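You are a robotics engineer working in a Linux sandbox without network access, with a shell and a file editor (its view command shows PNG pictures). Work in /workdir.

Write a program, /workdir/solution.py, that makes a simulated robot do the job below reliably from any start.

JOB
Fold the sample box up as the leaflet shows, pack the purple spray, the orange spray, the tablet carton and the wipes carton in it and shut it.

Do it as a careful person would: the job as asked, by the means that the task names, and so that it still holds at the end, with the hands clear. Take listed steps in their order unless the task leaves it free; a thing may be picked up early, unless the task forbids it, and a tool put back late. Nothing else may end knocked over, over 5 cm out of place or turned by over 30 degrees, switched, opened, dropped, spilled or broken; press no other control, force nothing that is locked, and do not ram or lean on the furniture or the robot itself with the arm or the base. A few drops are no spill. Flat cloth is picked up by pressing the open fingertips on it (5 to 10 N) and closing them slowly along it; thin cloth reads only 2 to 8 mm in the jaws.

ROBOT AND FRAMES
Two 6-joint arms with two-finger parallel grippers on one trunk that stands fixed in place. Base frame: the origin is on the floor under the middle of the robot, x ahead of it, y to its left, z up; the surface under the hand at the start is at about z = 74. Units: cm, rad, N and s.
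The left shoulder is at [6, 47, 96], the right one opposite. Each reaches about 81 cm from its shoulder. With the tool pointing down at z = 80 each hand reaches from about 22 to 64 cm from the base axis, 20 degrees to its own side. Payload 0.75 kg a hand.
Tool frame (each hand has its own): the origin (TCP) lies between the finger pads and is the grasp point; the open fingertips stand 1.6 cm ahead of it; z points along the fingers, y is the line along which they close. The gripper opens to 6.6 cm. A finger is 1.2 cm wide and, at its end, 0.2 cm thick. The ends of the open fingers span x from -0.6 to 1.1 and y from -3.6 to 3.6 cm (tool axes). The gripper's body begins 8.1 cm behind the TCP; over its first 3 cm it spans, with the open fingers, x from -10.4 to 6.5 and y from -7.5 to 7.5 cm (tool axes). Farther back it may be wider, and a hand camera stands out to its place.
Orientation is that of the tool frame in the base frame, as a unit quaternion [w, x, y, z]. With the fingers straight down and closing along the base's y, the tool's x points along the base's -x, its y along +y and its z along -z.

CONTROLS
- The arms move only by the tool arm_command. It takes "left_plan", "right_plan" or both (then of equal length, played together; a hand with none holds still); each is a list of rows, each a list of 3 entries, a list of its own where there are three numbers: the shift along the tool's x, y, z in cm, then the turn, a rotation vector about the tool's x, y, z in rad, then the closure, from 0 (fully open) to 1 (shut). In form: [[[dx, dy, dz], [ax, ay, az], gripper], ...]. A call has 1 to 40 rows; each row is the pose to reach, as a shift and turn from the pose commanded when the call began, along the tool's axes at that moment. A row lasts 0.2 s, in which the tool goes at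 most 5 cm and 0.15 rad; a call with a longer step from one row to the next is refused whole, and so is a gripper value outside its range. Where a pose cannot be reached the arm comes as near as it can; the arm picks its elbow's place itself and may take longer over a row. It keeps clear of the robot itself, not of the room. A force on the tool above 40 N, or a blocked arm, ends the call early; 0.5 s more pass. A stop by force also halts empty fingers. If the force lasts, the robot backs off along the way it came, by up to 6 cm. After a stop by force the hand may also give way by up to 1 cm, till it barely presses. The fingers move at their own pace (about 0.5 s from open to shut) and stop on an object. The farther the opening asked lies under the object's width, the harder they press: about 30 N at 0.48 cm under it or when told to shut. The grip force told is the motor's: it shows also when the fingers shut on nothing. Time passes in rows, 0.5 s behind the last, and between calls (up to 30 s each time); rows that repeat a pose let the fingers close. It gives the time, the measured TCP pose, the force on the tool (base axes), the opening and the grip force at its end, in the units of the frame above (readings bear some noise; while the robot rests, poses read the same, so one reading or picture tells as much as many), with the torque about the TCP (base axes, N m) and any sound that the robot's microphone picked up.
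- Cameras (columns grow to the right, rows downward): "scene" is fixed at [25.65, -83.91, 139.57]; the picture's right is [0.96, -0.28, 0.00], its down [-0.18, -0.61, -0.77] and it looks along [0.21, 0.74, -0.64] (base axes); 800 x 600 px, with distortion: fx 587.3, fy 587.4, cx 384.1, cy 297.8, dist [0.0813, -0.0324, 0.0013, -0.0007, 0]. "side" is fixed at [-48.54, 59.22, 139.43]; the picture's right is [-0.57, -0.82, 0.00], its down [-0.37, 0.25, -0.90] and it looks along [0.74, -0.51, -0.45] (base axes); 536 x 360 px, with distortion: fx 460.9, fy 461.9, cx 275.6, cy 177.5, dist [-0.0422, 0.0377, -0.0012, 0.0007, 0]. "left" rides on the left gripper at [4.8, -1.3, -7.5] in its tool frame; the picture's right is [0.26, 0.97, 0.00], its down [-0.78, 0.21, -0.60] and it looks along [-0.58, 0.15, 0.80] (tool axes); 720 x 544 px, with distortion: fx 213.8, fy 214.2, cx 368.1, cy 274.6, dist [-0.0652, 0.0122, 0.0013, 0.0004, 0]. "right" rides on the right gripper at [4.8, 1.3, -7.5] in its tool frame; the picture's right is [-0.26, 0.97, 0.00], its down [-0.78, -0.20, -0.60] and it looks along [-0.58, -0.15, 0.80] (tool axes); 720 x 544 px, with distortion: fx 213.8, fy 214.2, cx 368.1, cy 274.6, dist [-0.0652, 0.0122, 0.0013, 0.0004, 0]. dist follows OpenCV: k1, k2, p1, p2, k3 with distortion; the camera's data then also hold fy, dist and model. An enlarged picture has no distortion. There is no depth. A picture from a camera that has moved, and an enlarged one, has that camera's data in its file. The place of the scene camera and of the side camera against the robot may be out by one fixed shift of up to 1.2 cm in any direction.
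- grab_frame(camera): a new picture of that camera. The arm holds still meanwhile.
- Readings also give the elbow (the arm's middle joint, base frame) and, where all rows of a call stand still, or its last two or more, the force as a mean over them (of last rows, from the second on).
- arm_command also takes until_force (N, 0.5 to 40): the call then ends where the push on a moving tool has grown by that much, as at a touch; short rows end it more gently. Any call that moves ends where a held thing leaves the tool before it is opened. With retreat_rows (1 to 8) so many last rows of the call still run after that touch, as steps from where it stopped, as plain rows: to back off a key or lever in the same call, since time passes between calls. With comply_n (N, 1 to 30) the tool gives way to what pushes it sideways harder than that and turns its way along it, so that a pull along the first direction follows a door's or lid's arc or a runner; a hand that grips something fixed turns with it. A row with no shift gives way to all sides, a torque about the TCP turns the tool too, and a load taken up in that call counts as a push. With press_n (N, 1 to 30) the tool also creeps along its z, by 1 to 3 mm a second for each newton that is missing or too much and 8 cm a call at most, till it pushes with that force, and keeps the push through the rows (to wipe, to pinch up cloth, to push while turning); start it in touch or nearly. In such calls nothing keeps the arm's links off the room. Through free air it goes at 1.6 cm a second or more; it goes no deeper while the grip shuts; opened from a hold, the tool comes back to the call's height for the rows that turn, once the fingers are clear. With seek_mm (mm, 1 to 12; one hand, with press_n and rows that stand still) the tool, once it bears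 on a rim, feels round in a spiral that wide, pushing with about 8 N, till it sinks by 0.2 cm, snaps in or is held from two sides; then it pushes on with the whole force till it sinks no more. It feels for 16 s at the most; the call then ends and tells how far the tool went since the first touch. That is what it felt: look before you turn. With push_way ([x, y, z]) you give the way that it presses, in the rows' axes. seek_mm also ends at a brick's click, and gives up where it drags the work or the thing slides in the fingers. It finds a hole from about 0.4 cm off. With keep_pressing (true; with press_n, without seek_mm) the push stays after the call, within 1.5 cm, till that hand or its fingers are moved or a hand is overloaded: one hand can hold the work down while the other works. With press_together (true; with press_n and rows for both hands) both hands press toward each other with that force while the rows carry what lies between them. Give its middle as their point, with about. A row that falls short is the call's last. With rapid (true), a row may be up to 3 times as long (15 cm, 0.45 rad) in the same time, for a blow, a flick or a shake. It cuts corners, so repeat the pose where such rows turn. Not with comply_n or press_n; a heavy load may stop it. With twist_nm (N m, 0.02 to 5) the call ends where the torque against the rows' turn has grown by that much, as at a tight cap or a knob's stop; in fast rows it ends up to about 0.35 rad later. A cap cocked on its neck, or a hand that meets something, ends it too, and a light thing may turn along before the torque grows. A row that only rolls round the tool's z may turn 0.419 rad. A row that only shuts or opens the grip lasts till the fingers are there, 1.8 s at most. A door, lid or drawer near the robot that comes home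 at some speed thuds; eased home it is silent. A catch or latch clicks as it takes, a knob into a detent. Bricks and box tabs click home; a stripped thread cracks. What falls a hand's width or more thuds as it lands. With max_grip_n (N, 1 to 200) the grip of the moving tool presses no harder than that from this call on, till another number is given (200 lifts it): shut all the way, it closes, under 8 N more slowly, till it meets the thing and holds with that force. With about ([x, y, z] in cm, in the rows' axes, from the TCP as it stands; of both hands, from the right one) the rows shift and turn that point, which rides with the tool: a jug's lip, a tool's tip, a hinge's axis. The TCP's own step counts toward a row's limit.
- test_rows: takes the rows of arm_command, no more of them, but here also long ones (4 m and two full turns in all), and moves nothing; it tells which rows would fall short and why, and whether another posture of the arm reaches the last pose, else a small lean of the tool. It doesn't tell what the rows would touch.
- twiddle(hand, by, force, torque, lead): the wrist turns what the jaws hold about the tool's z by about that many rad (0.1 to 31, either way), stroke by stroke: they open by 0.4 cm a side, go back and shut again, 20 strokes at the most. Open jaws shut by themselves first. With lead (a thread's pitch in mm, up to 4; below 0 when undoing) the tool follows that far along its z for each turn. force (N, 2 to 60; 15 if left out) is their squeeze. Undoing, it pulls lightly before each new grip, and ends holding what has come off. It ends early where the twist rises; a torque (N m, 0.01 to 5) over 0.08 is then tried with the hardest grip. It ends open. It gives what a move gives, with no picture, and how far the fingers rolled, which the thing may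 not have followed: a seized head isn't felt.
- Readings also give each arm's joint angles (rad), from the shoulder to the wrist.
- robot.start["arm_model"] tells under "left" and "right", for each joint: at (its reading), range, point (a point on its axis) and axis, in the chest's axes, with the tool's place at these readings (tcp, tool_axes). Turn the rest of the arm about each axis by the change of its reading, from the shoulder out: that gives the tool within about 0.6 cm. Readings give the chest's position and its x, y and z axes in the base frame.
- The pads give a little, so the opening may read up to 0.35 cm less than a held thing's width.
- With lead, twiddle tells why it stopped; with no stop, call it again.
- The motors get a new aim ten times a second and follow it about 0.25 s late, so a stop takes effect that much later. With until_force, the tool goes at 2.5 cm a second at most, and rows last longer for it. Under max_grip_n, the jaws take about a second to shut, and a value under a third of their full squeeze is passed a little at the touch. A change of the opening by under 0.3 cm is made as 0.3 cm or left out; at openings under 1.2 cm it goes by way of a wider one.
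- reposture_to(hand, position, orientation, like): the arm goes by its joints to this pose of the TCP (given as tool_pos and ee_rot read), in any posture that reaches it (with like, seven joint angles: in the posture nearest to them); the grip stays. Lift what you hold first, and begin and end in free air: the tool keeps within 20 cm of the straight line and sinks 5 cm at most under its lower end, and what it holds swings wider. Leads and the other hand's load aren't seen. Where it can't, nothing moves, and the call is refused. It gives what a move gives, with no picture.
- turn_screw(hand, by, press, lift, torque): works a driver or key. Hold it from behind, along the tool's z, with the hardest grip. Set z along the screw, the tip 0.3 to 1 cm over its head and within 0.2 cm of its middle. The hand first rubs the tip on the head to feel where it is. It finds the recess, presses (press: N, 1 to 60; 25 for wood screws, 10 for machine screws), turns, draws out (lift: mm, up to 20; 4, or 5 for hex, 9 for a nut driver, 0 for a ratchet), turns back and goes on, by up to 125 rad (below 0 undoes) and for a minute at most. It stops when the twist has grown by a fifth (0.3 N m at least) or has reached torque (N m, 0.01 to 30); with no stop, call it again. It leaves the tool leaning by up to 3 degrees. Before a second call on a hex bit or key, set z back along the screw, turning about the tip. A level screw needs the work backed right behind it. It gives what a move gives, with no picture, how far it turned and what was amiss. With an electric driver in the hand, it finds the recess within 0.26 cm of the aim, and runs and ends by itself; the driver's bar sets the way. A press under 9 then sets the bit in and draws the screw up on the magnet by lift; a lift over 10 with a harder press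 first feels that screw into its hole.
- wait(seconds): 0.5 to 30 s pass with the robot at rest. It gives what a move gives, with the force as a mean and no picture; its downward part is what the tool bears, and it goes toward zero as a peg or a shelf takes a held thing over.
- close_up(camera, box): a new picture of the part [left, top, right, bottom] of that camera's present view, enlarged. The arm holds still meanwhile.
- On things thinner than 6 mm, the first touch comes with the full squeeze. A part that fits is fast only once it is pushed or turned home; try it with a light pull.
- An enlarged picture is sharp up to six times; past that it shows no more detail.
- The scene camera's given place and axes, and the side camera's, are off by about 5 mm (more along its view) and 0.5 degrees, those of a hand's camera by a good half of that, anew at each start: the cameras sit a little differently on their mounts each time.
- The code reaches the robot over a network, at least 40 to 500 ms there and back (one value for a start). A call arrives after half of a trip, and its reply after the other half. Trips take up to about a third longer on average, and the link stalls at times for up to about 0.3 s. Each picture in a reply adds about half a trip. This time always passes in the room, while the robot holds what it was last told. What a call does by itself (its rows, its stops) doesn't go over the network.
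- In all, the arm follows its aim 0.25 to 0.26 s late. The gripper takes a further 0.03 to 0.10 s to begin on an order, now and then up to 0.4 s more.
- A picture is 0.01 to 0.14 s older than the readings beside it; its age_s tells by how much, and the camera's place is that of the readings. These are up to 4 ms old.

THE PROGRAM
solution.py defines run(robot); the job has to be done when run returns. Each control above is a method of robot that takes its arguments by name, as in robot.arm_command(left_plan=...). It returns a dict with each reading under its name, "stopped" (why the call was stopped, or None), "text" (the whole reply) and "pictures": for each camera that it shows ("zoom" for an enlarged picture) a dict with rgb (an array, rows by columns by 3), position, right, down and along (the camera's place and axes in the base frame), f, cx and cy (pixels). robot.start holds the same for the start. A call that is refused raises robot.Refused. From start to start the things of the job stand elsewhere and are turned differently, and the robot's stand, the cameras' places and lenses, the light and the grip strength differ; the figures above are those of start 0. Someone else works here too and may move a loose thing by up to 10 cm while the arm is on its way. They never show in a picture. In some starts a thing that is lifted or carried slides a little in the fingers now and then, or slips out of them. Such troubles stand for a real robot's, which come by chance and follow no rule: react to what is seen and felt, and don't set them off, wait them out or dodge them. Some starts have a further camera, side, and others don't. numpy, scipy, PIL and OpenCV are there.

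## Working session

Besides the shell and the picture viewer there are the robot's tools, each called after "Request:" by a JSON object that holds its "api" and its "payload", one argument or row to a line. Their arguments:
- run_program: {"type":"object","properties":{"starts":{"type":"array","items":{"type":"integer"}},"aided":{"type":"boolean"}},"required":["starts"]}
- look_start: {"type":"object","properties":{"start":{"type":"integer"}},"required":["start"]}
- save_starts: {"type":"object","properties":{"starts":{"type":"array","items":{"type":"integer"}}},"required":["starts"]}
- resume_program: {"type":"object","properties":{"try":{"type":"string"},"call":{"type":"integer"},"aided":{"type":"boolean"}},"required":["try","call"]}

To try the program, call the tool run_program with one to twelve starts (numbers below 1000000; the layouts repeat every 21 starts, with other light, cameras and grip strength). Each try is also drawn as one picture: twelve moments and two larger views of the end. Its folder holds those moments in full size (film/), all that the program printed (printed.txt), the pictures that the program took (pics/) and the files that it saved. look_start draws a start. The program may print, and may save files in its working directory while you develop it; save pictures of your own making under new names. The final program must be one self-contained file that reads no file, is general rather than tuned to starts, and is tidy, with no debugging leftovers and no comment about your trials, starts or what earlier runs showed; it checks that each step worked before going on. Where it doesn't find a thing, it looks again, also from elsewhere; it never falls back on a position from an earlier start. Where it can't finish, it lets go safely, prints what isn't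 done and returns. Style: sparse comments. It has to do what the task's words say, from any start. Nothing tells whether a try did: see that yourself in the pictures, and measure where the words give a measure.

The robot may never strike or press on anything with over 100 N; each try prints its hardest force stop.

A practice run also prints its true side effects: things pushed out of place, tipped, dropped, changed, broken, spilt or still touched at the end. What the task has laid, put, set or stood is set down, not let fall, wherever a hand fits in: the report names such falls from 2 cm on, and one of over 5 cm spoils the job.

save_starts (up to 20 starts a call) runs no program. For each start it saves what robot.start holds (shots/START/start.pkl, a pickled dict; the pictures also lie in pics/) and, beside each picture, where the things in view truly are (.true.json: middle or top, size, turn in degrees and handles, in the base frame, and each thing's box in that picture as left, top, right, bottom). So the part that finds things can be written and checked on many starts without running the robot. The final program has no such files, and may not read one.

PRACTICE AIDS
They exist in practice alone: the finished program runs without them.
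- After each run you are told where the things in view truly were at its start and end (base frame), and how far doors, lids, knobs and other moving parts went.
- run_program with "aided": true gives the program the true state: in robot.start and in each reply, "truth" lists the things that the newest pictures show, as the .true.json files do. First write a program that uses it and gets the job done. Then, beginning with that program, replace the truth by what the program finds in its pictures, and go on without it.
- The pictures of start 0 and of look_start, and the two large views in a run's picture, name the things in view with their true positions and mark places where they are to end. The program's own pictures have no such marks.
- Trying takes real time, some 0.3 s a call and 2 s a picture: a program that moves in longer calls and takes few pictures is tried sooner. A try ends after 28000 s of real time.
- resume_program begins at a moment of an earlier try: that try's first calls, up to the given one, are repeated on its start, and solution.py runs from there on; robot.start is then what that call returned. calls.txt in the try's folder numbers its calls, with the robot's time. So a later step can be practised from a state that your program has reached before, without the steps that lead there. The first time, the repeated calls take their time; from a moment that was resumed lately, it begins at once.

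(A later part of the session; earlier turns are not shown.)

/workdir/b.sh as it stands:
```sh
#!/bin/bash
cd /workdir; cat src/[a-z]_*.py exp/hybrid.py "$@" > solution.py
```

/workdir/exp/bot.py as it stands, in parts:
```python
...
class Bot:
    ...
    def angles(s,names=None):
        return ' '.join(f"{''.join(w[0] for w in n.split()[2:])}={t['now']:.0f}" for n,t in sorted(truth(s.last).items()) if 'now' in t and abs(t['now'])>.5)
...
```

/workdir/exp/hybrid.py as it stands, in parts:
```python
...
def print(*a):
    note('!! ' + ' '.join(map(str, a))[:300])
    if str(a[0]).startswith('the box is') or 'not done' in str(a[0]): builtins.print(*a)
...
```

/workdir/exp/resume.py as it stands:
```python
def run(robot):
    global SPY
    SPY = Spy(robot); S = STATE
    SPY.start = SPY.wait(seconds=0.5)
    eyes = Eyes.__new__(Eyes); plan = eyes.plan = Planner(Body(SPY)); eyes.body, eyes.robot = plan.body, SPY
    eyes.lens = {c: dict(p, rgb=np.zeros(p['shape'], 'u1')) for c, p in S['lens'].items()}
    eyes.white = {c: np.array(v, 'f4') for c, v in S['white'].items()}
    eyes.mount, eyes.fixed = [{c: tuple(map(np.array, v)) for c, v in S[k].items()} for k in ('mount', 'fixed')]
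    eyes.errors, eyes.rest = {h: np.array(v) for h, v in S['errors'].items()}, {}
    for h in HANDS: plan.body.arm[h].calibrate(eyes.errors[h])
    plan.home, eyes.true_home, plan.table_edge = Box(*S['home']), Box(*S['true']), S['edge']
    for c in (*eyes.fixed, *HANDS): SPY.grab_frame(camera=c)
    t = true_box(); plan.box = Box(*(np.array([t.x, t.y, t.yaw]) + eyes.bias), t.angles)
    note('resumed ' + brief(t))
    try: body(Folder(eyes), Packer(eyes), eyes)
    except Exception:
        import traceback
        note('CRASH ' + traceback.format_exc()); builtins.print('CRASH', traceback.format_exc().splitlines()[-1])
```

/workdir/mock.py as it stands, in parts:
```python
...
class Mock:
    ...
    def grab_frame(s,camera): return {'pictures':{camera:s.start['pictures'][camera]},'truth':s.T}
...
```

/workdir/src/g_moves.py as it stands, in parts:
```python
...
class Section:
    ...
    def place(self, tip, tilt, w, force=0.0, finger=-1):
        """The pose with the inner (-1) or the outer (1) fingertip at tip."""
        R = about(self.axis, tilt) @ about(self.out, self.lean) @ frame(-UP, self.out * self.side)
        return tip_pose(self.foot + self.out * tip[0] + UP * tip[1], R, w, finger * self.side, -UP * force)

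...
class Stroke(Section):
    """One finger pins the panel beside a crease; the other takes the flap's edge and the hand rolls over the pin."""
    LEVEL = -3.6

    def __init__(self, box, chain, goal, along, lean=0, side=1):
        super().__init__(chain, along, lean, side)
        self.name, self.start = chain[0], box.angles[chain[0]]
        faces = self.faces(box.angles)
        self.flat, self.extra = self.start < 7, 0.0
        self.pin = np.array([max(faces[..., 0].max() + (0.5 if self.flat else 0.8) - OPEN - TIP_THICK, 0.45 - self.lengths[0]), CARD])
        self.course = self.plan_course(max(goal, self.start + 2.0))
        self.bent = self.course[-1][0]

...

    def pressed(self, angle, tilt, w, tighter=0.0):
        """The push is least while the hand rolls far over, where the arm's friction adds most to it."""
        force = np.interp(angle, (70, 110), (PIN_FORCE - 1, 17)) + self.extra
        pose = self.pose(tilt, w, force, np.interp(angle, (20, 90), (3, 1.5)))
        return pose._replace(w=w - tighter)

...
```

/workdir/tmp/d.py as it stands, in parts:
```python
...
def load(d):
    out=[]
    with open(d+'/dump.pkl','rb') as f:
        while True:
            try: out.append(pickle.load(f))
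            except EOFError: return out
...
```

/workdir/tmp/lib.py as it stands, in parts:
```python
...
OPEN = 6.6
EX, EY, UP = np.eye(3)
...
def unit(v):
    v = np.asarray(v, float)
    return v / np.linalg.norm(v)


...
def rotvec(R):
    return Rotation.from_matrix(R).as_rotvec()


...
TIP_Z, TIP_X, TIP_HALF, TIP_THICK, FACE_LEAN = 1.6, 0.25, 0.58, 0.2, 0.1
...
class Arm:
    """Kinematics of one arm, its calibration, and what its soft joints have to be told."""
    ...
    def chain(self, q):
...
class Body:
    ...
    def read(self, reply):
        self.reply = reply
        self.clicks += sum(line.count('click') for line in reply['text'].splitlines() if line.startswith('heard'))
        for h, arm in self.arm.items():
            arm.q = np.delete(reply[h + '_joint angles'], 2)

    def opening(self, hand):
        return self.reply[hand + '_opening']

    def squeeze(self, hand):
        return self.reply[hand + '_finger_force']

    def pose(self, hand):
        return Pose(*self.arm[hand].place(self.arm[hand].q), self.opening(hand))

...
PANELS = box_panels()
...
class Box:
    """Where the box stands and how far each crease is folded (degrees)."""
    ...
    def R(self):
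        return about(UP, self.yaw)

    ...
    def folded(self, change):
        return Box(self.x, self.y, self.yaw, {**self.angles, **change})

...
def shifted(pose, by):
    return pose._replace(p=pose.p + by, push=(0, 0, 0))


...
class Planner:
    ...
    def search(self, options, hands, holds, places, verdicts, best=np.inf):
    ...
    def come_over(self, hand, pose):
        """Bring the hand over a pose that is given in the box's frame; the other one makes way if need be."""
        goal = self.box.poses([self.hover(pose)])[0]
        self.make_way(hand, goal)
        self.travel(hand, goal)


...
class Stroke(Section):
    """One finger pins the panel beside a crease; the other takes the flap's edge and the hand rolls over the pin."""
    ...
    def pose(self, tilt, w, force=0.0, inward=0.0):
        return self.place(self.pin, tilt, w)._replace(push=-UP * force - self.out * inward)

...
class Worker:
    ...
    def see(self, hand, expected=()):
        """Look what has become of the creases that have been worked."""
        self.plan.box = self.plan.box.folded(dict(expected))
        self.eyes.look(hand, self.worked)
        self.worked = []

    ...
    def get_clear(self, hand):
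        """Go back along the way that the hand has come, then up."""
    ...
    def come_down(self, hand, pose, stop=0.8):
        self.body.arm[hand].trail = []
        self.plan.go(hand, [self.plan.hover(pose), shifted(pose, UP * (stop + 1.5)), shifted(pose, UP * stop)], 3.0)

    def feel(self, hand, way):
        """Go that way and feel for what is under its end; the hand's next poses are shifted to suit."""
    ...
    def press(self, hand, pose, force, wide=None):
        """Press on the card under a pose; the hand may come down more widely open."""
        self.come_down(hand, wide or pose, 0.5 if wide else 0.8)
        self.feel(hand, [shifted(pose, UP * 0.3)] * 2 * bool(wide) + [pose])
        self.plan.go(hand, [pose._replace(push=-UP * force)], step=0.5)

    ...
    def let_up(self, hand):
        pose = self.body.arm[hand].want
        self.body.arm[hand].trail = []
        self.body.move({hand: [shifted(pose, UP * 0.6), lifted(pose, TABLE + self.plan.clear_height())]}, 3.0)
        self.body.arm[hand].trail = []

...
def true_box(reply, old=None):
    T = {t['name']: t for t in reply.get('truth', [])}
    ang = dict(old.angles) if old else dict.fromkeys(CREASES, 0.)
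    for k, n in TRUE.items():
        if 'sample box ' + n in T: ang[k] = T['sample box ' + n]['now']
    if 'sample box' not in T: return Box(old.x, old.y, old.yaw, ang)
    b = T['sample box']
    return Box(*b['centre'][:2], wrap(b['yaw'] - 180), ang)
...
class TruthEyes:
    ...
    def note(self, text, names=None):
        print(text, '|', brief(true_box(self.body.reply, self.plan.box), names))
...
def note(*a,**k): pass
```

```bash
cd /workdir && cat > tmp/fs.py <<'E'
import re,sys,numpy as np
from tmp.d import *
rows=[]
for d in sorted(glob.glob('runs/'+sys.argv[1]+'_start*')):
    D=[e for e in load(d) if e['what']=='look']
    L=open(d+'/log.txt').read().splitlines(); stops=0
    for i,l in enumerate(L):
        stops+='passed its limit' in l
        m=re.match(r' *(\d+) +\d+ stroke (\w+) (.*) \((.*)\) plan (\d+) peak (\d+)',l)
        if not m: continue
        call=int(m[1]); e=[e for e in D if e['views'][0]['call']<=call][-1]
        a0=e['true'][3][m[3]]
        if a0>7: continue
        v=e['views'][0]; arm=Arm(m[2]); P=arm.chain(v['q']); span=np.linalg.norm(P[3][3]-arm.base)
        box=Box(*e['true'][:3]); out=box.R@PANELS[m[3]].out; rad=unit((P[0]-arm.base)*[1,1,0])
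        miss=float(L[i+1].split()[-1]) if 'miss' in L[i+1] else 9
        r=re.search(r'op ([\d.]+)\(([\d.]+)\) (\d+)N.*=(-?\d+)',L[i+2])
        rows.append((miss,f"{d[-2:]:>2} {m[2][0]} {m[3]:6s} lean {eval(m[4])[1]:3d} k{m[6]} c{min(stops*.7,4):.1f} m{miss:5.2f} span {span:.0f} out.rad {out@rad:5.2f} pin x {P[0][0]:.0f} -> {r[4] if r else 'stop'}"))
for _,r in sorted(rows): print(r)
E
PYTHONPATH=$PYTHONPATH:. python3 tmp/fs.py 088
```

```text
t5 r wing-  lean   0 k33 c2.1 m-0.17 span 44 out.rad  0.10 pin x 28 -> 51
t5 r side-  lean   0 k34 c0.0 m-0.16 span 52 out.rad  0.19 pin x 28 -> 42
t5 r flap   lean   0 k34 c2.1 m-0.14 span 34 out.rad -0.99 pin x 30 -> 28
t5 r wing+  lean -12 k27 c2.1 m-0.10 span 51 out.rad  0.88 pin x 48 -> 42
19 r side+  lean  24 k31 c0.0 m-0.07 span 55 out.rad  0.99 pin x 45 -> 0
19 r side+  lean  24 k30 c0.0 m-0.04 span 54 out.rad  0.99 pin x 44 -> 4
t3 r side-  lean -12 k35 c0.7 m-0.04 span 29 out.rad -0.98 pin x 26 -> 39
t5 l side+  lean -24 k28 c0.0 m-0.03 span 53 out.rad  0.22 pin x 47 -> 41
t0 r wing-  lean   0 k33 c2.1 m-0.02 span 36 out.rad -0.22 pin x 27 -> 19
t5 l side+  lean -12 k30 c0.0 m-0.02 span 55 out.rad  0.24 pin x 45 -> 3
t3 r side+  lean   0 k30 c0.0 m 0.01 span 54 out.rad  0.90 pin x 49 -> 8
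t3 r wing+  lean -12 k25 c1.4 m 0.02 span 47 out.rad  0.95 pin x 48 -> 43
16 r side-  lean   0 k34 c0.7 m 0.03 span 52 out.rad  0.15 pin x 29 -> 40
13 r side+  lean   0 k30 c0.0 m 0.07 span 54 out.rad  0.51 pin x 51 -> 42
13 r side+  lean   0 k31 c0.0 m 0.07 span 55 out.rad  0.52 pin x 52 -> 6
19 r side+  lean -12 k31 c0.0 m 0.08 span 55 out.rad  0.99 pin x 43 -> 36
t0 r flap   lean   0 k33 c2.1 m 0.08 span 34 out.rad -0.72 pin x 37 -> 43
t0 r side-  lean   0 k33 c0.7 m 0.10 span 44 out.rad  0.10 pin x 28 -> 34
t0 r wing+  lean -12 k23 c2.1 m 0.10 span 42 out.rad  0.90 pin x 40 -> 40
19 r side-  lean   0 k34 c1.4 m 0.11 span 50 out.rad  0.16 pin x 28 -> 0
19 r side-  lean  12 k36 c1.4 m 0.11 span 54 out.rad  0.18 pin x 27 -> 0
19 r side-  lean -12 k33 c1.4 m 0.11 span 49 out.rad  0.15 pin x 30 -> 0
t3 r wing-  lean  12 k33 c1.4 m 0.11 span 38 out.rad -0.40 pin x 32 -> 4
13 r side-  lean   0 k34 c0.0 m 0.12 span 47 out.rad  0.02 pin x 28 -> 35
19 r side-  lean -12 k33 c1.4 m 0.12 span 39 out.rad -0.34 pin x 29 -> 0
t3 r wing-  lean   0 k33 c1.4 m 0.12 span 36 out.rad -0.49 pin x 35 -> 6
t3 r wing-  lean  24 k34 c1.4 m 0.12 span 41 out.rad -0.47 pin x 33 -> 5
19 r side-  lean   0 k34 c1.4 m 0.13 span 38 out.rad -0.56 pin x 28 -> 1
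19 r side-  lean -12 k33 c1.4 m 0.13 span 49 out.rad  0.15 pin x 30 -> 0
14 r side+  lean -12 k30 c0.0 m 0.14 span 54 out.rad  0.78 pin x 49 -> 34
19 r side-  lean  12 k36 c1.4 m 0.14 span 53 out.rad  0.17 pin x 27 -> 0
19 r side-  lean -24 k33 c1.4 m 0.14 span 47 out.rad  0.14 pin x 32 -> stop
t3 r wing-  lean   0 k33 c1.4 m 0.14 span 35 out.rad -0.46 pin x 34 -> 6
t3 r wing-  lean  12 k33 c1.4 m 0.14 span 36 out.rad -0.46 pin x 32 -> 5
t9 r side+  lean   0 k30 c0.0 m 0.14 span 53 out.rad  0.76 pin x 47 -> 33
14 r side+  lean   0 k29 c0.0 m 0.15 span 54 out.rad  0.76 pin x 50 -> 1
19 r side-  lean   0 k34 c1.4 m 0.15 span 38 out.rad -0.57 pin x 28 -> 0
t0 r side+  lean   0 k28 c0.0 m 0.15 span 53 out.rad  0.74 pin x 51 -> 34
t3 r wing-  lean   0 k33 c1.4 m 0.15 span 36 out.rad -0.36 pin x 31 -> 1
t3 r wing-  lean   0 k33 c1.4 m 0.15 span 36 out.rad -0.37 pin x 32 -> 2
t3 r wing-  lean  12 k33 c1.4 m 0.15 span 37 out.rad -0.33 pin x 29 -> 0
t3 r wing-  lean -12 k34 c1.4 m 0.15 span 33 out.rad -0.92 pin x 39 -> 48
19 r side-  lean -24 k33 c1.4 m 0.16 span 47 out.rad  0.14 pin x 32 -> 0
14 r side-  lean   0 k33 c0.0 m 0.17 span 37 out.rad -0.41 pin x 29 -> 35
19 l side+  lean -24 k35 c0.0 m 0.17 span 51 out.rad  0.12 pin x 43 -> 0
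19 r side-  lean   0 k35 c1.4 m 0.17 span 52 out.rad  0.17 pin x 29 -> 0
t3 r wing-  lean   0 k33 c1.4 m 0.17 span 35 out.rad -0.34 pin x 30 -> 0
t3 r wing-  lean  12 k33 c1.4 m 0.17 span 36 out.rad -0.37 pin x 30 -> 0
t9 r side-  lean   0 k33 c0.0 m 0.17 span 43 out.rad  0.11 pin x 27 -> 33
19 r side-  lean  12 k34 c1.4 m 0.18 span 41 out.rad -0.58 pin x 28 -> 0
19 l side+  lean -12 k35 c0.0 m 0.19 span 53 out.rad  0.15 pin x 43 -> 0
t3 r wing-  lean   0 k33 c1.4 m 0.19 span 35 out.rad -0.30 pin x 29 -> 0
16 r side+  lean   0 k29 c0.0 m 0.20 span 53 out.rad  0.81 pin x 47 -> 34
14 r side-  lean  12 k33 c0.0 m 0.41 span 45 out.rad  0.04 pin x 28 -> 0
14 r side-  lean   0 k33 c0.0 m 0.43 span 43 out.rad  0.01 pin x 31 -> 0
14 r side-  lean -12 k33 c0.0 m 0.45 span 43 out.rad  0.06 pin x 31 -> 0
14 r side-  lean   0 k33 c0.0 m 0.50 span 43 out.rad  0.08 pin x 28 -> 0
```

```bash
cd /workdir && cat > exp/trial.py <<'E'
def trial(f, name, upto, G, P, H, wc=4.6, args=(0, -12, 1), hand='right', nudge=True, bite=(0, 0, 0, 0.5, 1.0, 1.6, 2.4), shift=True):
    plan, go, body = f.plan, f.plan.go, f.body
    def sync():
        SPY.grab_frame(camera=hand) if False else None
        t = true_box(); plan.box = Box(*(np.array([t.x, t.y, t.yaw]) + f.eyes.bias), t.angles)
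    sync()
    s = Stroke(plan.box, [name], 170, *args); s.flat = True
    wide = s.pose(s.LEVEL, OPEN)
    plan.come_over(hand, wide); f.see(hand); plan.come_over(hand, wide)
    t0 = true_box(); out = t0.R @ s.out
    def state():
        t = true_box(); F = np.array(body.reply[hand + '_force']); e = body.pose(hand); w = body.arm[hand].want
        tilt = np.degrees(rotvec(e.R @ w.R.T) @ (t0.R @ s.axis))
        return f"a={t.angles[name]:.1f} d={(t.origin - t0.origin) @ out:.2f} op={body.opening(hand)} sq={body.squeeze(hand):.1f} Fz={F[2]:.0f} Fo={F @ out:.0f} eo={(e.p - w.p) @ out:.2f} ez={e.p[2] - w.p[2]:.2f} et={tilt:.1f}"
    try:
        f.press(hand, wide, P)
        a = state()
        if shift: s.foot = s.foot + s.out * (wide.w - s.course[0][2]) / 2
        keys = [(0, s.LEVEL + m, s.course[0][2]) for m in bite[:3 if upto == 0 else 99]] + [k for k in s.course[2:] if k[0] <= upto]
        go(hand, [s.pose(t, w, P, H)._replace(w=wc) for _, t, w in keys], max_grip_n=G)
        note(f'T {name} to {keys[-1][0]:.0f} w{keys[-1][2]:.2f} G{G} P{P} H{H} | {a} | {state()}')
        body.arm[hand].want = body.arm[hand].want._replace(w=body.opening(hand))
        go(hand, [s.pose(keys[-1][1], min(body.opening(hand) + m, OPEN), 6) for m in (0.3, 0.6, 0.9)], max_grip_n=200)
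        f.let_up(hand)
    except Trouble as why:
        print(why); f.get_clear(hand)
E
cat exp/trial.py > exp/r2.py; cat >> exp/r2.py <<'E'
def body(f, p, eyes):
    trial(f, 'side-', 0, 9.6, 20, 3)
    trial(f, 'side-', 1, 9.6, 20, 3)
    trial(f, 'side-', 13, 9.6, 20, 3)
    trial(f, 'side-', 0, 6.5, 20, 3)
    trial(f, 'side-', 13, 6.5, 20, 3)
    trial(f, 'side-', 13, 6.5, 20, 6)
    trial(f, 'side-', 13, 9.6, 25, 3)
E
PYTHONPATH=$PYTHONPATH:. python3 mkres.py 088_start19 exp/r2.py; sed -n 503,515p runs/088_start19/calls.txt | tr '\n' ';'
```

```text
503 602.8 s grab_frame;504 603.2 s grab_frame;505 604.1 s close_up;506 604.7 s close_up;507 605.9 s reposture_to;508 606.2 s test_rows;509 608.4 s arm_command;510 608.7 s grab_frame;511 609.1 s grab_frame;512 610.4 s reposture_to;513 610.7 s test_rows;514 611.9 s arm_command;515 612.2 s test_rows;
```

Request:
{"api": "resume_program", "payload": {
  "try": "088_start19",
  "call": 514,
  "aided": true
}}

```text
start 19: the program ran to its end; ended at 750 s after 145 calls; force stops 2, the hardest at 40 N; side effects: none; picture: runs/090_start19/film.png
truly, at the start (base frame, cm): sample box middle [35.3, -6.8, 74.1], turned -149.0 degrees; purple spray middle [33.6, 24.0, 76.1], turned 180.0 degrees; sample box inside top [35.4, -6.9, 74.3], turned -149.0 degrees; orange spray middle [27.2, 24.0, 76.1], turned 180.0 degrees; tablet carton middle [59.2, 17.9, 75.1], turned 53.0 degrees; wipes carton middle [46.8, 19.6, 75.0], turned 164.0 degrees; sample box front wall middle [29.9, 2.3, 74.1], turned to -0.0 degrees (shut 90.0, open 0.0); sample box back wall middle [40.7, -15.9, 74.1], turned to -0.0 degrees (shut 90.0, open 0.0); sample box right side middle [24.9, -12.9, 74.1], turned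 to 0.0 degrees (shut 90.0, open 0.0); sample box left side middle [45.7, -0.6, 74.1], turned to 0.0 degrees (shut 90.0, open 0.0); sample box wall top middle [28.5, 4.7, 74.1], turned to -0.0 degrees (shut 90.0, open 0.0); sample box inner wall middle [27.1, 7.0, 74.1], turned to 0.0 degrees (shut 90.0, open 0.0); sample box right front ear middle [19.4, -3.7, 74.1], turned to -0.0 degrees (shut 90.0, open 0.0); sample box right back ear middle [30.3, -22.0, 74.1], turned to 0.0 degrees (shut 90.0, open 0.0); sample box left front ear middle [40.2, 8.6, 74.1], turned to -0.0 degrees (shut 90.0, open 0.0); sample box left back ear middle [51.0, -9.7, 74.1], turned to 0.0 degrees (shut 90.0, open 0.0)
truly, at the end (base frame, cm): sample box middle [41.3, -8.9, 74.2], turned 144.0 degrees; purple spray middle [33.6, 24.0, 76.1], turned 180.0 degrees; sample box inside top [41.2, -9.0, 74.3], turned 144.0 degrees; orange spray middle [27.2, 24.0, 76.1], turned 180.0 degrees; tablet carton middle [59.2, 17.9, 75.1], turned 53.0 degrees; wipes carton middle [46.8, 19.6, 75.0], turned 164.0 degrees; sample box right side middle [31.6, -1.8, 74.2], turned to 0.0 degrees (shut 90.0, open 0.0); sample box right front ear middle [37.9, 6.9, 74.2], turned to 1.1 degrees (shut 90.0, open 0.0); sample box right back ear middle [25.4, -10.3, 74.2], turned to 0.5 degrees (shut 90.0, open 0.0); sample box front wall middle [47.5, -0.3, 74.2], turned to 0.3 degrees (shut 90.0, open 0.0); sample box back wall middle [35.1, -17.4, 74.2], turned to 0.0 degrees (shut 90.0, open 0.0); sample box wall top middle [49.1, 1.9, 74.2], turned to 0.1 degrees (shut 90.0, open 0.0); sample box inner wall middle [50.7, 4.1, 74.2], turned to 0.0 degrees (shut 90.0, open 0.0); sample box left side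 middle [49.2, -14.6, 76.6], turned to 88.1 degrees (shut 90.0, open 0.0); sample box right lid wing middle [20.1, -19.3, 74.2], turned to 0.5 degrees (shut 90.0, open 0.0); bottle rest middle [30.4, 24.1, 74.6], turned 180.0 degrees
truly, parts that move: sample box front wall turns from 90 (shut) to 0 (open) degrees: -0 at the start, -0 to 1 on the way, 0.3 at the end; sample box back wall turns from 90 (shut) to 0 (open) degrees: -0 at the start, -1 to 0.7 on the way, 0 at the end; sample box right side turns from 90 (shut) to 0 (open) degrees: 0 at the start, 0 to 8.7 on the way, 0 at the end; sample box left side turns from 90 (shut) to 0 (open) degrees: 0 at the start, 0 to 161 on the way, 88.1 at the end; sample box wall top turns from 90 (shut) to 0 (open) degrees: -0 at the start, -0 to 0.1 on the way, 0.1 at the end; sample box inner wall turns from 90 (shut) to 0 (open) degrees: 0 at the start, 0 to 0.1 on the way, 0 at the end; sample box right front ear turns from 90 (shut) to 0 (open) degrees: -0 at the start, -0.1 to 1.2 on the way, 1.1 at the end; sample box right back ear turns from 90 (shut) to 0 (open) degrees: 0 at the start, 0 to 0.7 on the way, 0.5 at the end
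```

```bash
cd /workdir && cut -c11-260 runs/090_start19/log.txt
```

```text
resumed (39.1,-7.7,-36) side+=89 fore ear-=1
   miss right 0.10
T side- to 0 w6.09 G9.6 P20 H3 | a=0.3 d=0.00 op=6.57 sq=0.1 Fz=19 Fo=-0 eo=-0.01 ez=0.01 et=0.1 | a=0.3 d=0.34 op=5.09 sq=4.3 Fz=19 Fo=5 eo=0.66 ez=-0.06 et=0.6
   miss right 0.06
T side- to 0 w6.09 G9.6 P20 H3 | a=0.2 d=0.00 op=6.54 sq=0.1 Fz=26 Fo=1 eo=-0.04 ez=-0.01 et=-0.1 | a=1.7 d=0.06 op=4.86 sq=6.0 Fz=21 Fo=4 eo=0.50 ez=-0.07 et=-0.1
   miss right 0.19
T side- to 9 w6.05 G9.6 P20 H3 | a=1.3 d=0.00 op=6.54 sq=0.0 Fz=20 Fo=-2 eo=-0.18 ez=-0.02 et=0.1 | a=6.6 d=0.06 op=5.09 sq=7.9 Fz=20 Fo=5 eo=0.30 ez=-0.34 et=-0.1
   miss right 0.14
T side- to 0 w6.09 G6.5 P20 H3 | a=0.3 d=0.00 op=6.54 sq=0.0 Fz=21 Fo=-4 eo=-0.24 ez=0.02 et=0.0 | a=0.3 d=0.20 op=4.9 sq=4.4 Fz=20 Fo=6 eo=0.56 ez=-0.08 et=0.5
   miss right 0.14
T side- to 12 w6.05 G6.5 P20 H3 | a=0.3 d=0.00 op=6.54 sq=0.0 Fz=20 Fo=-5 eo=-0.23 ez=-0.06 et=-0.1 | a=8.7 d=-0.02 op=4.94 sq=5.0 Fz=18 Fo=4 eo=0.37 ez=-0.26 et=-0.3
   miss right 0.07
T side- to 12 w6.06 G6.5 P20 H6 | a=0.0 d=0.00 op=6.57 sq=0.0 Fz=21 Fo=-1 eo=-0.09 ez=0.01 et=0.1 | a=8.3 d=-0.30 op=5.05 sq=7.6 Fz=20 Fo=4 eo=-0.04 ez=-0.25 et=-0.5
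   miss right 0.15
T side- to 12 w6.06 G9.6 P25 H3 | a=0.0 d=0.00 op=6.5 sq=0.1 Fz=27 Fo=0 eo=-0.06 ez=-0.07 et=0.2 | a=8.3 d=0.06 op=5.09 sq=8.0 Fz=23 Fo=5 eo=0.27 ez=-0.28 et=-0.6
```

```bash
cd /workdir && python3 - <<'E'
import re
s=open('src/g_moves.py').read()
s=s.replace("""    LEVEL = -3.6
""","""    LEVEL = -2.4
""")
s=s.replace("""faces[..., 0].max() + (0.5 if self.flat else 0.8) - OPEN""","""faces[..., 0].max() + (0.1 if self.flat else 0.8) - OPEN""")
s=s.replace("""    def pressed(self, angle, tilt, w, tighter=0.0):""","""    def beside(self, gap):
        \"\"\"The outer fingertip stands on the table that far from the flat flap's edge.\"\"\"
        return self.place((self.lengths[0] + TIP_THICK + gap, 0), self.LEVEL - 1.5, OPEN, finger=1)

    def pressed(self, angle, tilt, w, tighter=0.0):""")
open('src/g_moves.py','w').write(s)
E
cat > exp/trial.py <<'E'
def trial(f, name, upto, G, P, H, err=0.0, args=(0, -12, 1), hand='right'):
    plan, go, body = f.plan, f.plan.go, f.body
    Stroke.LEVEL = -2.4 + err
    s = Stroke(plan.box.folded({name: 0}), [name], 170, *args)
    plan.come_over(hand, s.beside(0.7)); f.see(hand); plan.come_over(hand, s.beside(0.7))
    t0 = true_box(); out = t0.R @ s.out
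    def state():
        t = true_box(); F = np.array(body.reply[hand + '_force']); e = body.pose(hand); w = body.arm[hand].want
        tilt = np.degrees(rotvec(e.R @ w.R.T) @ (t0.R @ s.axis))
        return f"a={t.angles[name]:.1f} d={(t.origin - t0.origin) @ out:.2f} op={body.opening(hand)} sq={body.squeeze(hand):.1f} Fz={F[2]:.0f} Fo={F @ out:.0f} eo={(e.p - w.p) @ out:.2f} ez={e.p[2] - w.p[2]:.2f} et={tilt:.1f}"
    try:
        f.come_down(hand, s.beside(0.7)); f.feel(hand, [s.beside(0.7)])
        s.foot = s.foot - s.out * 0.4
        go(hand, [shifted(s.beside(1.1), UP * 0.05), shifted(s.beside(0.0), UP * 0.05), s.beside(0.0), s.pose(s.LEVEL, OPEN, P, H)], step=0.4)
        a = state()
        keys = [s.course[0]] * 4 + [k for k in s.course if k[0] <= upto]
        go(hand, [s.pose(t, w, P, H)._replace(w=s.lengths[0] - 0.2) for _, t, w in keys], max_grip_n=G)
        note(f'T {name} to {keys[-1][0]:.0f} w{keys[-1][2]:.2f} G{G} P{P} H{H} e{err}| {a} | {state()}')
        body.arm[hand].want = body.arm[hand].want._replace(w=body.opening(hand))
        go(hand, [s.pose(keys[-1][1], min(body.opening(hand) + m, OPEN), 6) for m in (0.3, 0.6, 0.9)], max_grip_n=200)
        f.let_up(hand)
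    except Trouble as why:
        print(why); f.get_clear(hand)
    f.see(hand)
E
cat exp/trial.py > exp/r2.py; cat >> exp/r2.py <<'E'
def body(f, p, eyes):
    trial(f, 'side-', 0, 9.6, 20, 3)
    trial(f, 'side-', 17, 9.6, 20, 3)
    trial(f, 'side-', 17, 9.6, 20, 3, 0.8)
    trial(f, 'side-', 17, 9.6, 20, 3, -0.8)
    trial(f, 'side-', 17, 7.5, 20, 3)
    trial(f, 'side-', 17, 9.6, 15, 3)
    trial(f, 'side-', 60, 9.6, 20, 3)
E
PYTHONPATH=$PYTHONPATH:. python3 mkres.py 088_start19 exp/r2.py
```

```text
(no output)
```

Request:
{"api": "resume_program", "payload": {
  "try": "088_start19",
  "call": 514,
  "aided": true
}}

```text
start 19: the program ran to its end; ended at 809 s after 159 calls; force stops 0; side effects: none; picture: runs/091_start19/film.png
truly, at the start (base frame, cm): sample box middle [35.3, -6.8, 74.1], turned -149.0 degrees; purple spray middle [33.6, 24.0, 76.1], turned 180.0 degrees; sample box inside top [35.4, -6.9, 74.3], turned -149.0 degrees; orange spray middle [27.2, 24.0, 76.1], turned 180.0 degrees; tablet carton middle [59.2, 17.9, 75.1], turned 53.0 degrees; wipes carton middle [46.8, 19.6, 75.0], turned 164.0 degrees; sample box front wall middle [29.9, 2.3, 74.1], turned to -0.0 degrees (shut 90.0, open 0.0); sample box back wall middle [40.7, -15.9, 74.1], turned to -0.0 degrees (shut 90.0, open 0.0); sample box right side middle [24.9, -12.9, 74.1], turned to 0.0 degrees (shut 90.0, open 0.0); sample box left side middle [45.7, -0.6, 74.1], turned to 0.0 degrees (shut 90.0, open 0.0); sample box wall top middle [28.5, 4.7, 74.1], turned to -0.0 degrees (shut 90.0, open 0.0); sample box inner wall middle [27.1, 7.0, 74.1], turned to 0.0 degrees (shut 90.0, open 0.0); sample box right front ear middle [19.4, -3.7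, 74.1], turned to -0.0 degrees (shut 90.0, open 0.0); sample box right back ear middle [30.3, -22.0, 74.1], turned to 0.0 degrees (shut 90.0, open 0.0); sample box left front ear middle [40.2, 8.6, 74.1], turned to -0.0 degrees (shut 90.0, open 0.0); sample box left back ear middle [51.0, -9.7, 74.1], turned to 0.0 degrees (shut 90.0, open 0.0)
truly, at the end (base frame, cm): sample box middle [42.3, -10.3, 74.2], turned 142.0 degrees; purple spray middle [33.6, 24.0, 76.1], turned 180.0 degrees; sample box inside top [42.2, -10.5, 74.3], turned 142.0 degrees; orange spray middle [27.2, 24.0, 76.1], turned 180.0 degrees; tablet carton middle [59.2, 17.9, 75.1], turned 53.0 degrees; wipes carton middle [46.8, 19.6, 75.0], turned 164.0 degrees; sample box right side middle [32.8, -3.0, 74.8], turned to 16.5 degrees (shut 90.0, open 0.0); sample box right front ear middle [39.4, 5.5, 74.9], turned to 1.0 degrees (shut 90.0, open 0.0); sample box right back ear middle [26.4, -11.4, 74.9], turned to 0.5 degrees (shut 90.0, open 0.0); sample box front wall middle [48.7, -2.0, 74.2], turned to 0.2 degrees (shut 90.0, open 0.0); sample box back wall middle [35.8, -18.7, 74.2], turned to 0.0 degrees (shut 90.0, open 0.0); sample box wall top middle [50.4, 0.2, 74.2], turned to 0.1 degrees (shut 90.0, open 0.0); sample box inner wall middle [52.0, 2.3, 74.2], turned to 0.0 degrees (shut 90.0, open 0.0); sample box left side middle [50.0, -16.3, 76.6], turned to 87.9 degrees (shut 90.0, open 0.0); sample box right lid wing middle [20.8, -20.2, 74.2], turned to 0.4 degrees (shut 90.0, open 0.0); sample box left front ear middle [57.6, -9.3, 76.5], turned to -37.8 degrees (shut 90.0, open 0.0)
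truly, parts that move: sample box front wall turns from 90 (shut) to 0 (open) degrees: -0 at the start, -0 to 0.7 on the way, 0.2 at the end; sample box back wall turns from 90 (shut) to 0 (open) degrees: -0 at the start, -0 to -0 on the way, 0 at the end; sample box right side turns from 90 (shut) to 0 (open) degrees: 0 at the start, 0 to 41.4 on the way, 16.5 at the end; sample box left side turns from 90 (shut) to 0 (open) degrees: 0 at the start, 0 to 88.6 on the way, 87.9 at the end; sample box wall top turns from 90 (shut) to 0 (open) degrees: -0 at the start, -0 to 0.1 on the way, 0.1 at the end; sample box inner wall turns from 90 (shut) to 0 (open) degrees: 0 at the start, 0 to 0 on the way, 0 at the end; sample box right front ear turns from 90 (shut) to 0 (open) degrees: -0 at the start, -0 to 1.2 on the way, 1 at the end; sample box right back ear turns from 90 (shut) to 0 (open) degrees: 0 at the start, 0 to 0.5 on the way, 0.5 at the end
```

```bash
cd /workdir && cut -c11-260 runs/091_start19/log.txt
```

```text
resumed (39.1,-7.7,-36) side+=89 fore ear-=1
   miss right -0.05
T side- to 0 w6.51 G9.6 P20 H3 e0.0| a=0.2 d=-0.50 op=6.57 sq=0.1 Fz=21 Fo=2 eo=-0.10 ez=-0.00 et=-0.0 | a=0.2 d=-0.36 op=6.35 sq=7.8 Fz=22 Fo=3 eo=0.08 ez=0.05 et=0.0
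   look 2 [ 0.17  0.17 -0.04] {'fore ear+': 38} | (39.5,-8.0,-36) 
   miss right 0.01
T side- to 16 w6.44 G9.6 P20 H3 e0.0| a=0.2 d=-0.36 op=6.57 sq=0.2 Fz=21 Fo=2 eo=-0.03 ez=-0.04 et=0.1 | a=0.0 d=-0.28 op=5.05 sq=0.0 Fz=23 Fo=-2 eo=-0.51 ez=-0.22 et=-0.6
   miss right -0.07
T side- to 16 w6.38 G9.6 P20 H3 e0.8| a=0.0 d=-0.28 op=6.57 sq=0.1 Fz=21 Fo=1 eo=0.04 ez=0.00 et=-0.3 | a=0.0 d=-0.28 op=5.74 sq=0.1 Fz=20 Fo=2 eo=-0.28 ez=-0.11 et=-0.6
   miss right -0.03
T side- to 16 w6.43 G9.6 P20 H3 e-0.8| a=-0.0 d=-0.36 op=6.54 sq=0.0 Fz=21 Fo=3 eo=0.07 ez=0.08 et=0.2 | a=12.1 d=-0.66 op=5.4 sq=7.9 Fz=20 Fo=5 eo=0.28 ez=-0.15 et=-0.2
   miss right -0.03
T side- to 16 w6.44 G7.5 P20 H3 e0.0| a=0.0 d=-0.50 op=6.61 sq=0.0 Fz=21 Fo=2 eo=-0.05 ez=0.05 et=0.0 | a=0.0 d=-0.42 op=4.79 sq=0.1 Fz=18 Fo=-1 eo=-0.74 ez=-0.20 et=-0.6
   miss right 0.04
T side- to 16 w6.44 G9.6 P15 H3 e0.0| a=-0.0 d=-0.56 op=6.57 sq=0.2 Fz=14 Fo=2 eo=-0.13 ez=-0.02 et=0.1 | a=0.3 d=-0.84 op=4.71 sq=0.2 Fz=14 Fo=0 eo=-0.52 ez=-0.29 et=-0.5
   miss right -0.08
T side- to 43 w6.07 G9.6 P20 H3 e0.0| a=0.3 d=-0.14 op=6.61 sq=0.0 Fz=20 Fo=3 eo=0.20 ez=0.06 et=0.1 | a=41.4 d=-0.14 op=5.85 sq=6.9 Fz=21 Fo=7 eo=0.41 ez=-0.04 et=-0.0
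   look 2 [0.27 0.31 0.57] {'side-': -14} | (42.3,-10.3,-38) 
```

```bash
cd /workdir && cat exp/trial.py > exp/r2.py; cat >> exp/r2.py <<'E'
def body(f, p, eyes):
    for G, P, e in ((14, 20, 0), (14, 20, 0.6), (14, 20, -0.6), (14, 20, -1.2), (14, 15, -0.6), (18, 20, 0), (18, 20, -0.6), (14, 20, 0), (14, 20, -0.6), (11.5, 20, -0.6)):
        trial(f, 'side-', 17, G, P, 3, e)
    trial(f, 'side-', 60, 14, 20, 3, -0.6)
E
PYTHONPATH=$PYTHONPATH:. python3 mkres.py 088_start19 exp/r2.py
```

```text
(no output)
```

Request:
{"api": "resume_program", "payload": {
  "try": "088_start19",
  "call": 514,
  "aided": true
}}

```text
start 19: the program ran to its end; ended at 916 s after 247 calls; force stops 0; side effects: none; picture: runs/092_start19/film.png
truly, at the start (base frame, cm): sample box middle [35.3, -6.8, 74.1], turned -149.0 degrees; purple spray middle [33.6, 24.0, 76.1], turned 180.0 degrees; sample box inside top [35.4, -6.9, 74.3], turned -149.0 degrees; orange spray middle [27.2, 24.0, 76.1], turned 180.0 degrees; tablet carton middle [59.2, 17.9, 75.1], turned 53.0 degrees; wipes carton middle [46.8, 19.6, 75.0], turned 164.0 degrees; sample box front wall middle [29.9, 2.3, 74.1], turned to -0.0 degrees (shut 90.0, open 0.0); sample box back wall middle [40.7, -15.9, 74.1], turned to -0.0 degrees (shut 90.0, open 0.0); sample box right side middle [24.9, -12.9, 74.1], turned to 0.0 degrees (shut 90.0, open 0.0); sample box left side middle [45.7, -0.6, 74.1], turned to 0.0 degrees (shut 90.0, open 0.0); sample box wall top middle [28.5, 4.7, 74.1], turned to -0.0 degrees (shut 90.0, open 0.0); sample box inner wall middle [27.1, 7.0, 74.1], turned to 0.0 degrees (shut 90.0, open 0.0); sample box right front ear middle [19.4, -3.7, 74.1],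 turned to -0.0 degrees (shut 90.0, open 0.0); sample box right back ear middle [30.3, -22.0, 74.1], turned to 0.0 degrees (shut 90.0, open 0.0); sample box left front ear middle [40.2, 8.6, 74.1], turned to -0.0 degrees (shut 90.0, open 0.0); sample box left back ear middle [51.0, -9.7, 74.1], turned to 0.0 degrees (shut 90.0, open 0.0)
truly, at the end (base frame, cm): sample box middle [48.6, -14.8, 74.2], turned 142.0 degrees; purple spray middle [33.6, 24.0, 76.1], turned 180.0 degrees; sample box inside top [48.5, -14.9, 74.3], turned 142.0 degrees; orange spray middle [27.2, 24.0, 76.1], turned 180.0 degrees; tablet carton middle [59.2, 17.9, 75.1], turned 53.0 degrees; wipes carton middle [46.8, 19.6, 75.0], turned 164.0 degrees; sample box right side middle [39.0, -7.4, 74.5], turned to 7.9 degrees (shut 90.0, open 0.0); sample box right front ear middle [45.6, 1.1, 74.5], turned to 0.8 degrees (shut 90.0, open 0.0); sample box right back ear middle [32.6, -15.7, 74.5], turned to 0.5 degrees (shut 90.0, open 0.0); sample box front wall middle [55.0, -6.4, 74.2], turned to 0.1 degrees (shut 90.0, open 0.0); sample box back wall middle [42.1, -23.1, 74.2], turned to -0.0 degrees (shut 90.0, open 0.0); sample box wall top middle [56.7, -4.2, 74.2], turned to 0.1 degrees (shut 90.0, open 0.0); sample box inner wall middle [58.4, -2.1, 74.2], turned to 0.1 degrees (shut 90.0, open 0.0); sample box left side middle [56.3, -20.7, 76.6], turned to 87.6 degrees (shut 90.0, open 0.0); sample box right lid wing middle [27.0, -24.5, 74.2], turned to 0.4 degrees (shut 90.0, open 0.0); sample box left front ear middle [63.9, -13.8, 76.5], turned to -37.6 degrees (shut 90.0, open 0.0)
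truly, parts that move: sample box front wall turns from 90 (shut) to 0 (open) degrees: -0 at the start, -0 to 0.7 on the way, 0.1 at the end; sample box back wall turns from 90 (shut) to 0 (open) degrees: -0 at the start, -0 to -0 on the way, -0 at the end; sample box right side turns from 90 (shut) to 0 (open) degrees: 0 at the start, 0 to 14.5 on the way, 7.9 at the end; sample box left side turns from 90 (shut) to 0 (open) degrees: 0 at the start, 0 to 88.6 on the way, 87.6 at the end; sample box wall top turns from 90 (shut) to 0 (open) degrees: -0 at the start, -0 to 0.1 on the way, 0.1 at the end; sample box inner wall turns from 90 (shut) to 0 (open) degrees: 0 at the start, 0 to 0.1 on the way, 0.1 at the end; sample box right front ear turns from 90 (shut) to 0 (open) degrees: -0 at the start, -0 to 1.2 on the way, 0.8 at the end; sample box right back ear turns from 90 (shut) to 0 (open) degrees: 0 at the start, 0 to 0.5 on the way, 0.5 at the end
```

```bash
cd /workdir && grep -v -e miss -e look runs/092_start19/log.txt | cut -c19-260 
```

```text
(39.1,-7.7,-36) side+=89 fore ear-=1
to 16 w6.44 G14 P20 H3 e0| a=0.2 d=-0.50 op=6.57 sq=0.1 Fz=21 Fo=2 eo=-0.08 ez=0.05 et=0.0 | a=0.0 d=-0.50 op=4.45 sq=0.1 Fz=21 Fo=1 eo=-0.44 ez=-0.24 et=-0.4
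to 16 w6.38 G14 P20 H3 e0.6| a=0.0 d=-0.28 op=6.57 sq=0.1 Fz=24 Fo=3 eo=0.06 ez=-0.11 et=-0.3 | a=14.4 d=-0.36 op=6.31 sq=12.2 Fz=19 Fo=4 eo=0.11 ez=-0.10 et=-0.5
to 16 w6.43 G14 P20 H3 e-0.6| a=0.1 d=-0.22 op=6.61 sq=0.0 Fz=22 Fo=3 eo=0.07 ez=0.08 et=0.1 | a=11.2 d=-0.72 op=5.02 sq=11.1 Fz=20 Fo=5 eo=0.48 ez=-0.13 et=-0.3
to 16 w6.42 G14 P20 H3 e-1.2| a=-0.0 d=-0.36 op=6.57 sq=0.0 Fz=21 Fo=1 eo=0.11 ez=0.04 et=0.1 | a=0.3 d=-1.00 op=4.48 sq=0.1 Fz=21 Fo=5 eo=0.32 ez=-0.32 et=-0.1
to 16 w6.43 G14 P15 H3 e-0.6| a=0.1 d=-0.48 op=6.57 sq=0.5 Fz=15 Fo=2 eo=-0.11 ez=0.02 et=0.4 | a=10.9 d=-1.06 op=4.75 sq=4.3 Fz=14 Fo=4 eo=0.17 ez=-0.17 et=-0.3
to 16 w6.44 G18 P20 H3 e0| a=0.0 d=-0.28 op=6.61 sq=0.1 Fz=20 Fo=5 eo=-0.01 ez=-0.03 et=0.1 | a=0.5 d=-0.90 op=4.48 sq=0.2 Fz=22 Fo=2 eo=-0.07 ez=-0.23 et=-0.1
to 16 w6.43 G18 P20 H3 e-0.6| a=0.3 d=-0.42 op=6.61 sq=0.1 Fz=19 Fo=1 eo=-0.08 ez=0.03 et=0.2 | a=-0.0 d=-0.92 op=4.52 sq=0.0 Fz=18 Fo=4 eo=0.29 ez=-0.24 et=-0.2
to 16 w6.44 G14 P20 H3 e0| a=0.0 d=0.00 op=6.61 sq=0.4 Fz=28 Fo=7 eo=0.78 ez=-0.05 et=0.1 | a=14.5 d=-0.01 op=5.97 sq=13.2 Fz=23 Fo=6 eo=0.60 ez=-0.08 et=0.1
to 16 w6.43 G14 P20 H3 e-0.6| a=-0.0 d=-0.42 op=6.61 sq=0.0 Fz=23 Fo=2 eo=-0.13 ez=0.04 et=0.1 | a=1.1 d=-0.98 op=4.6 sq=0.0 Fz=20 Fo=4 eo=0.17 ez=-0.22 et=-0.3
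to 16 w6.43 G11.5 P20 H3 e-0.6| a=1.1 d=0.00 op=6.57 sq=1.1 Fz=23 Fo=4 eo=0.40 ez=0.04 et=0.3 | a=13.8 d=-0.29 op=5.62 sq=9.7 Fz=21 Fo=8 eo=0.56 ez=-0.15 et=-0.1
to 43 w6.07 G14 P20 H3 e-0.6| a=0.0 d=0.00 op=6.61 sq=0.1 Fz=23 Fo=6 eo=1.03 ez=0.01 et=0.6 | a=7.9 d=-0.44 op=4.45 sq=0.1 Fz=15 Fo=7 eo=0.76 ez=-0.44 et=-0.0
```

```bash
cd /workdir && sed -i 's/\[s.course\[0\]\] \* 4/[s.course[0]] * 9/' exp/trial.py && cat exp/trial.py > exp/r2.py; cat >> exp/r2.py <<'E'
def body(f, p, eyes):
    for G, P, e in ((13, 20, 0.6), (13, 20, 1.2), (13, 20, 0), (13, 20, 0.6), (10, 20, 0.6), (13, 15, 0.6), (16, 20, 0.6), (13, 20, 1.2), (13, 20, 0), (13, 20, 1.7), (10, 15, 0.6)):
        trial(f, 'side-', 17, G, P, 3, e)
    trial(f, 'side-', 60, 13, 20, 3, 0.6)
E
PYTHONPATH=$PYTHONPATH:. python3 mkres.py 088_start19 exp/r2.py
```

```text
(no output)
```

Request:
{"api": "resume_program", "payload": {
  "try": "088_start19",
  "call": 514,
  "aided": true
}}

```text
start 19: the program ran to its end; ended at 956 s after 268 calls; force stops 0; side effects: none; picture: runs/093_start19/film.png
truly, at the start (base frame, cm): sample box middle [35.3, -6.8, 74.1], turned -149.0 degrees; purple spray middle [33.6, 24.0, 76.1], turned 180.0 degrees; sample box inside top [35.4, -6.9, 74.3], turned -149.0 degrees; orange spray middle [27.2, 24.0, 76.1], turned 180.0 degrees; tablet carton middle [59.2, 17.9, 75.1], turned 53.0 degrees; wipes carton middle [46.8, 19.6, 75.0], turned 164.0 degrees; sample box front wall middle [29.9, 2.3, 74.1], turned to -0.0 degrees (shut 90.0, open 0.0); sample box back wall middle [40.7, -15.9, 74.1], turned to -0.0 degrees (shut 90.0, open 0.0); sample box right side middle [24.9, -12.9, 74.1], turned to 0.0 degrees (shut 90.0, open 0.0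); sample box left side middle [45.7, -0.6, 74.1], turned to 0.0 degrees (shut 90.0, open 0.0); sample box wall top middle [28.5, 4.7, 74.1], turned to -0.0 degrees (shut 90.0, open 0.0); sample box inner wall middle [27.1, 7.0, 74.1], turned to 0.0 degrees (shut 90.0, open 0.0); sample box right front ear middle [19.4, -3.7, 74.1], turned to -0.0 degrees (shut 90.0, open 0.0); sample box right back ear middle [30.3, -22.0, 74.1], turned to 0.0 degrees (shut 90.0, open 0.0); sample box left front ear middle [40.2, 8.6, 74.1], turned to -0.0 degrees (shut 90.0, open 0.0); sample box left back ear middle [51.0, -9.7, 74.1], turned to 0.0 degrees (shut 90.0, open 0.0)
truly, at the end (base frame, cm): sample box middle [46.0, -14.1, 74.2], turned 140.0 degrees; purple spray middle [33.6, 24.0, 76.1], turned 180.0 degrees; sample box inside top [45.9, -14.2, 74.3], turned 140.0 degrees; orange spray middle [27.2, 24.0, 76.1], turned 180.0 degrees; tablet carton middle [59.2, 17.9, 75.1], turned 53.0 degrees; wipes carton middle [46.8, 19.6, 75.0], turned 164.0 degrees; sample box right side middle [36.9, -6.4, 74.9], turned to 17.7 degrees (shut 90.0, open 0.0); sample box right front ear middle [43.8, 1.8, 74.9], turned to 0.8 degrees (shut 90.0, open 0.0); sample box right back ear middle [30.1, -14.4, 74.9], turned to 0.5 degrees (shut 90.0, open 0.0); sample box front wall middle [52.8, -6.0, 74.2], turned to 0.1 degrees (shut 90.0, open 0.0); sample box back wall middle [39.2, -22.2, 74.2], turned to -0.0 degrees (shut 90.0, open 0.0); sample box wall top middle [54.6, -3.9, 74.2], turned to 0.0 degrees (shut 90.0, open 0.0); sample box inner wall middle [56.3, -1.8, 74.2], turned to 0.0 degrees (shut 90.0, open 0.0); sample box left side middle [53.5, -20.3, 76.6], turned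 to 87.6 degrees (shut 90.0, open 0.0); sample box right lid wing middle [24.1, -23.0, 74.2], turned to 0.4 degrees (shut 90.0, open 0.0); sample box left front ear middle [61.4, -13.7, 76.5], turned to -37.6 degrees (shut 90.0, open 0.0)
truly, parts that move: sample box front wall turns from 90 (shut) to 0 (open) degrees: -0 at the start, -0 to 0.7 on the way, 0.1 at the end; sample box back wall turns from 90 (shut) to 0 (open) degrees: -0 at the start, -0 to -0 on the way, -0 at the end; sample box right side turns from 90 (shut) to 0 (open) degrees: 0 at the start, 0 to 36 on the way, 17.7 at the end; sample box left side turns from 90 (shut) to 0 (open) degrees: 0 at the start, 0 to 88.6 on the way, 87.6 at the end; sample box wall top turns from 90 (shut) to 0 (open) degrees: -0 at the start, -0 to 0.1 on the way, 0 at the end; sample box inner wall turns from 90 (shut) to 0 (open) degrees: 0 at the start, 0 to 0 on the way, 0 at the end; sample box right front ear turns from 90 (shut) to 0 (open) degrees: -0 at the start, -0 to 1.2 on the way, 0.8 at the end; sample box right back ear turns from 90 (shut) to 0 (open) degrees: 0 at the start, 0 to 0.5 on the way, 0.5 at the end
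```

```bash
cd /workdir && grep -v -e miss -e look runs/093_start19/log.txt | cut -c19-260 
```

```text
(39.1,-7.7,-36) side+=89 fore ear-=1
to 16 w6.38 G13 P20 H3 e0.6| a=0.3 d=-0.44 op=6.57 sq=0.1 Fz=21 Fo=3 eo=-0.09 ez=-0.10 et=-0.3 | a=15.4 d=-0.44 op=6.42 sq=12.7 Fz=22 Fo=3 eo=0.02 ez=-0.15 et=-0.4
to 16 w6.39 G13 P20 H3 e1.2| a=0.8 d=-0.42 op=6.57 sq=0.0 Fz=20 Fo=4 eo=-0.02 ez=-0.09 et=-0.5 | a=16.6 d=-0.42 op=6.42 sq=12.5 Fz=22 Fo=2 eo=0.01 ez=-0.08 et=-0.3
to 16 w6.44 G13 P20 H3 e0| a=1.9 d=-0.14 op=6.61 sq=0.0 Fz=18 Fo=2 eo=0.14 ez=0.01 et=0.1 | a=15.0 d=-0.50 op=5.93 sq=12.3 Fz=23 Fo=4 eo=0.24 ez=-0.12 et=-0.7
to 16 w6.38 G13 P20 H3 e0.6| a=2.1 d=-0.28 op=6.57 sq=0.0 Fz=21 Fo=4 eo=0.11 ez=-0.17 et=-0.4 | a=17.8 d=-0.36 op=6.46 sq=12.3 Fz=23 Fo=3 eo=0.11 ez=-0.08 et=-0.2
to 16 w6.38 G10 P20 H3 e0.6| a=3.4 d=-0.28 op=6.57 sq=0.1 Fz=23 Fo=5 eo=0.13 ez=-0.05 et=-0.3 | a=18.4 d=-0.42 op=6.38 sq=8.5 Fz=21 Fo=2 eo=0.12 ez=-0.09 et=-0.4
to 16 w6.38 G13 P15 H3 e0.6| a=4.4 d=-0.50 op=6.57 sq=0.0 Fz=16 Fo=3 eo=-0.15 ez=-0.08 et=-0.3 | a=12.8 d=-1.40 op=4.67 sq=2.3 Fz=14 Fo=2 eo=-0.13 ez=-0.18 et=-0.5
to 16 w6.38 G16 P20 H3 e0.6| a=5.2 d=-0.34 op=6.57 sq=0.0 Fz=22 Fo=1 eo=-0.05 ez=-0.09 et=-0.4 | a=17.0 d=-0.70 op=4.86 sq=7.8 Fz=15 Fo=5 eo=0.47 ez=-0.22 et=0.1
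to 16 w6.39 G13 P20 H3 e1.2| a=5.2 d=-0.42 op=6.61 sq=0.0 Fz=21 Fo=4 eo=-0.04 ez=-0.08 et=-0.2 | a=19.1 d=-0.56 op=6.23 sq=11.8 Fz=21 Fo=3 eo=-0.00 ez=-0.16 et=-0.8
to 16 w6.44 G13 P20 H3 e0| a=5.2 d=-0.36 op=6.61 sq=0.0 Fz=20 Fo=2 eo=-0.10 ez=-0.02 et=-0.0 | a=18.3 d=-0.64 op=5.36 sq=12.5 Fz=22 Fo=3 eo=0.17 ez=-0.20 et=-0.1
to 16 w6.40 G13 P20 H3 e1.7| a=6.8 d=-0.36 op=6.35 sq=0.1 Fz=22 Fo=4 eo=0.08 ez=-0.08 et=-0.1 | a=21.1 d=-0.44 op=6.04 sq=11.7 Fz=21 Fo=3 eo=0.08 ez=-0.13 et=-0.4
to 16 w6.38 G10 P15 H3 e0.6| a=5.9 d=-0.28 op=6.57 sq=0.0 Fz=16 Fo=2 eo=0.03 ez=-0.08 et=-0.2 | a=20.5 d=-0.48 op=6.27 sq=7.6 Fz=13 Fo=4 eo=0.02 ez=-0.12 et=-0.5
to 43 w5.98 G13 P20 H3 e0.6| a=6.5 d=-0.28 op=6.57 sq=0.1 Fz=21 Fo=4 eo=0.01 ez=0.00 et=-0.1 | a=36.0 d=-0.98 op=4.71 sq=3.9 Fz=14 Fo=4 eo=0.49 ez=-0.42 et=0.1
```

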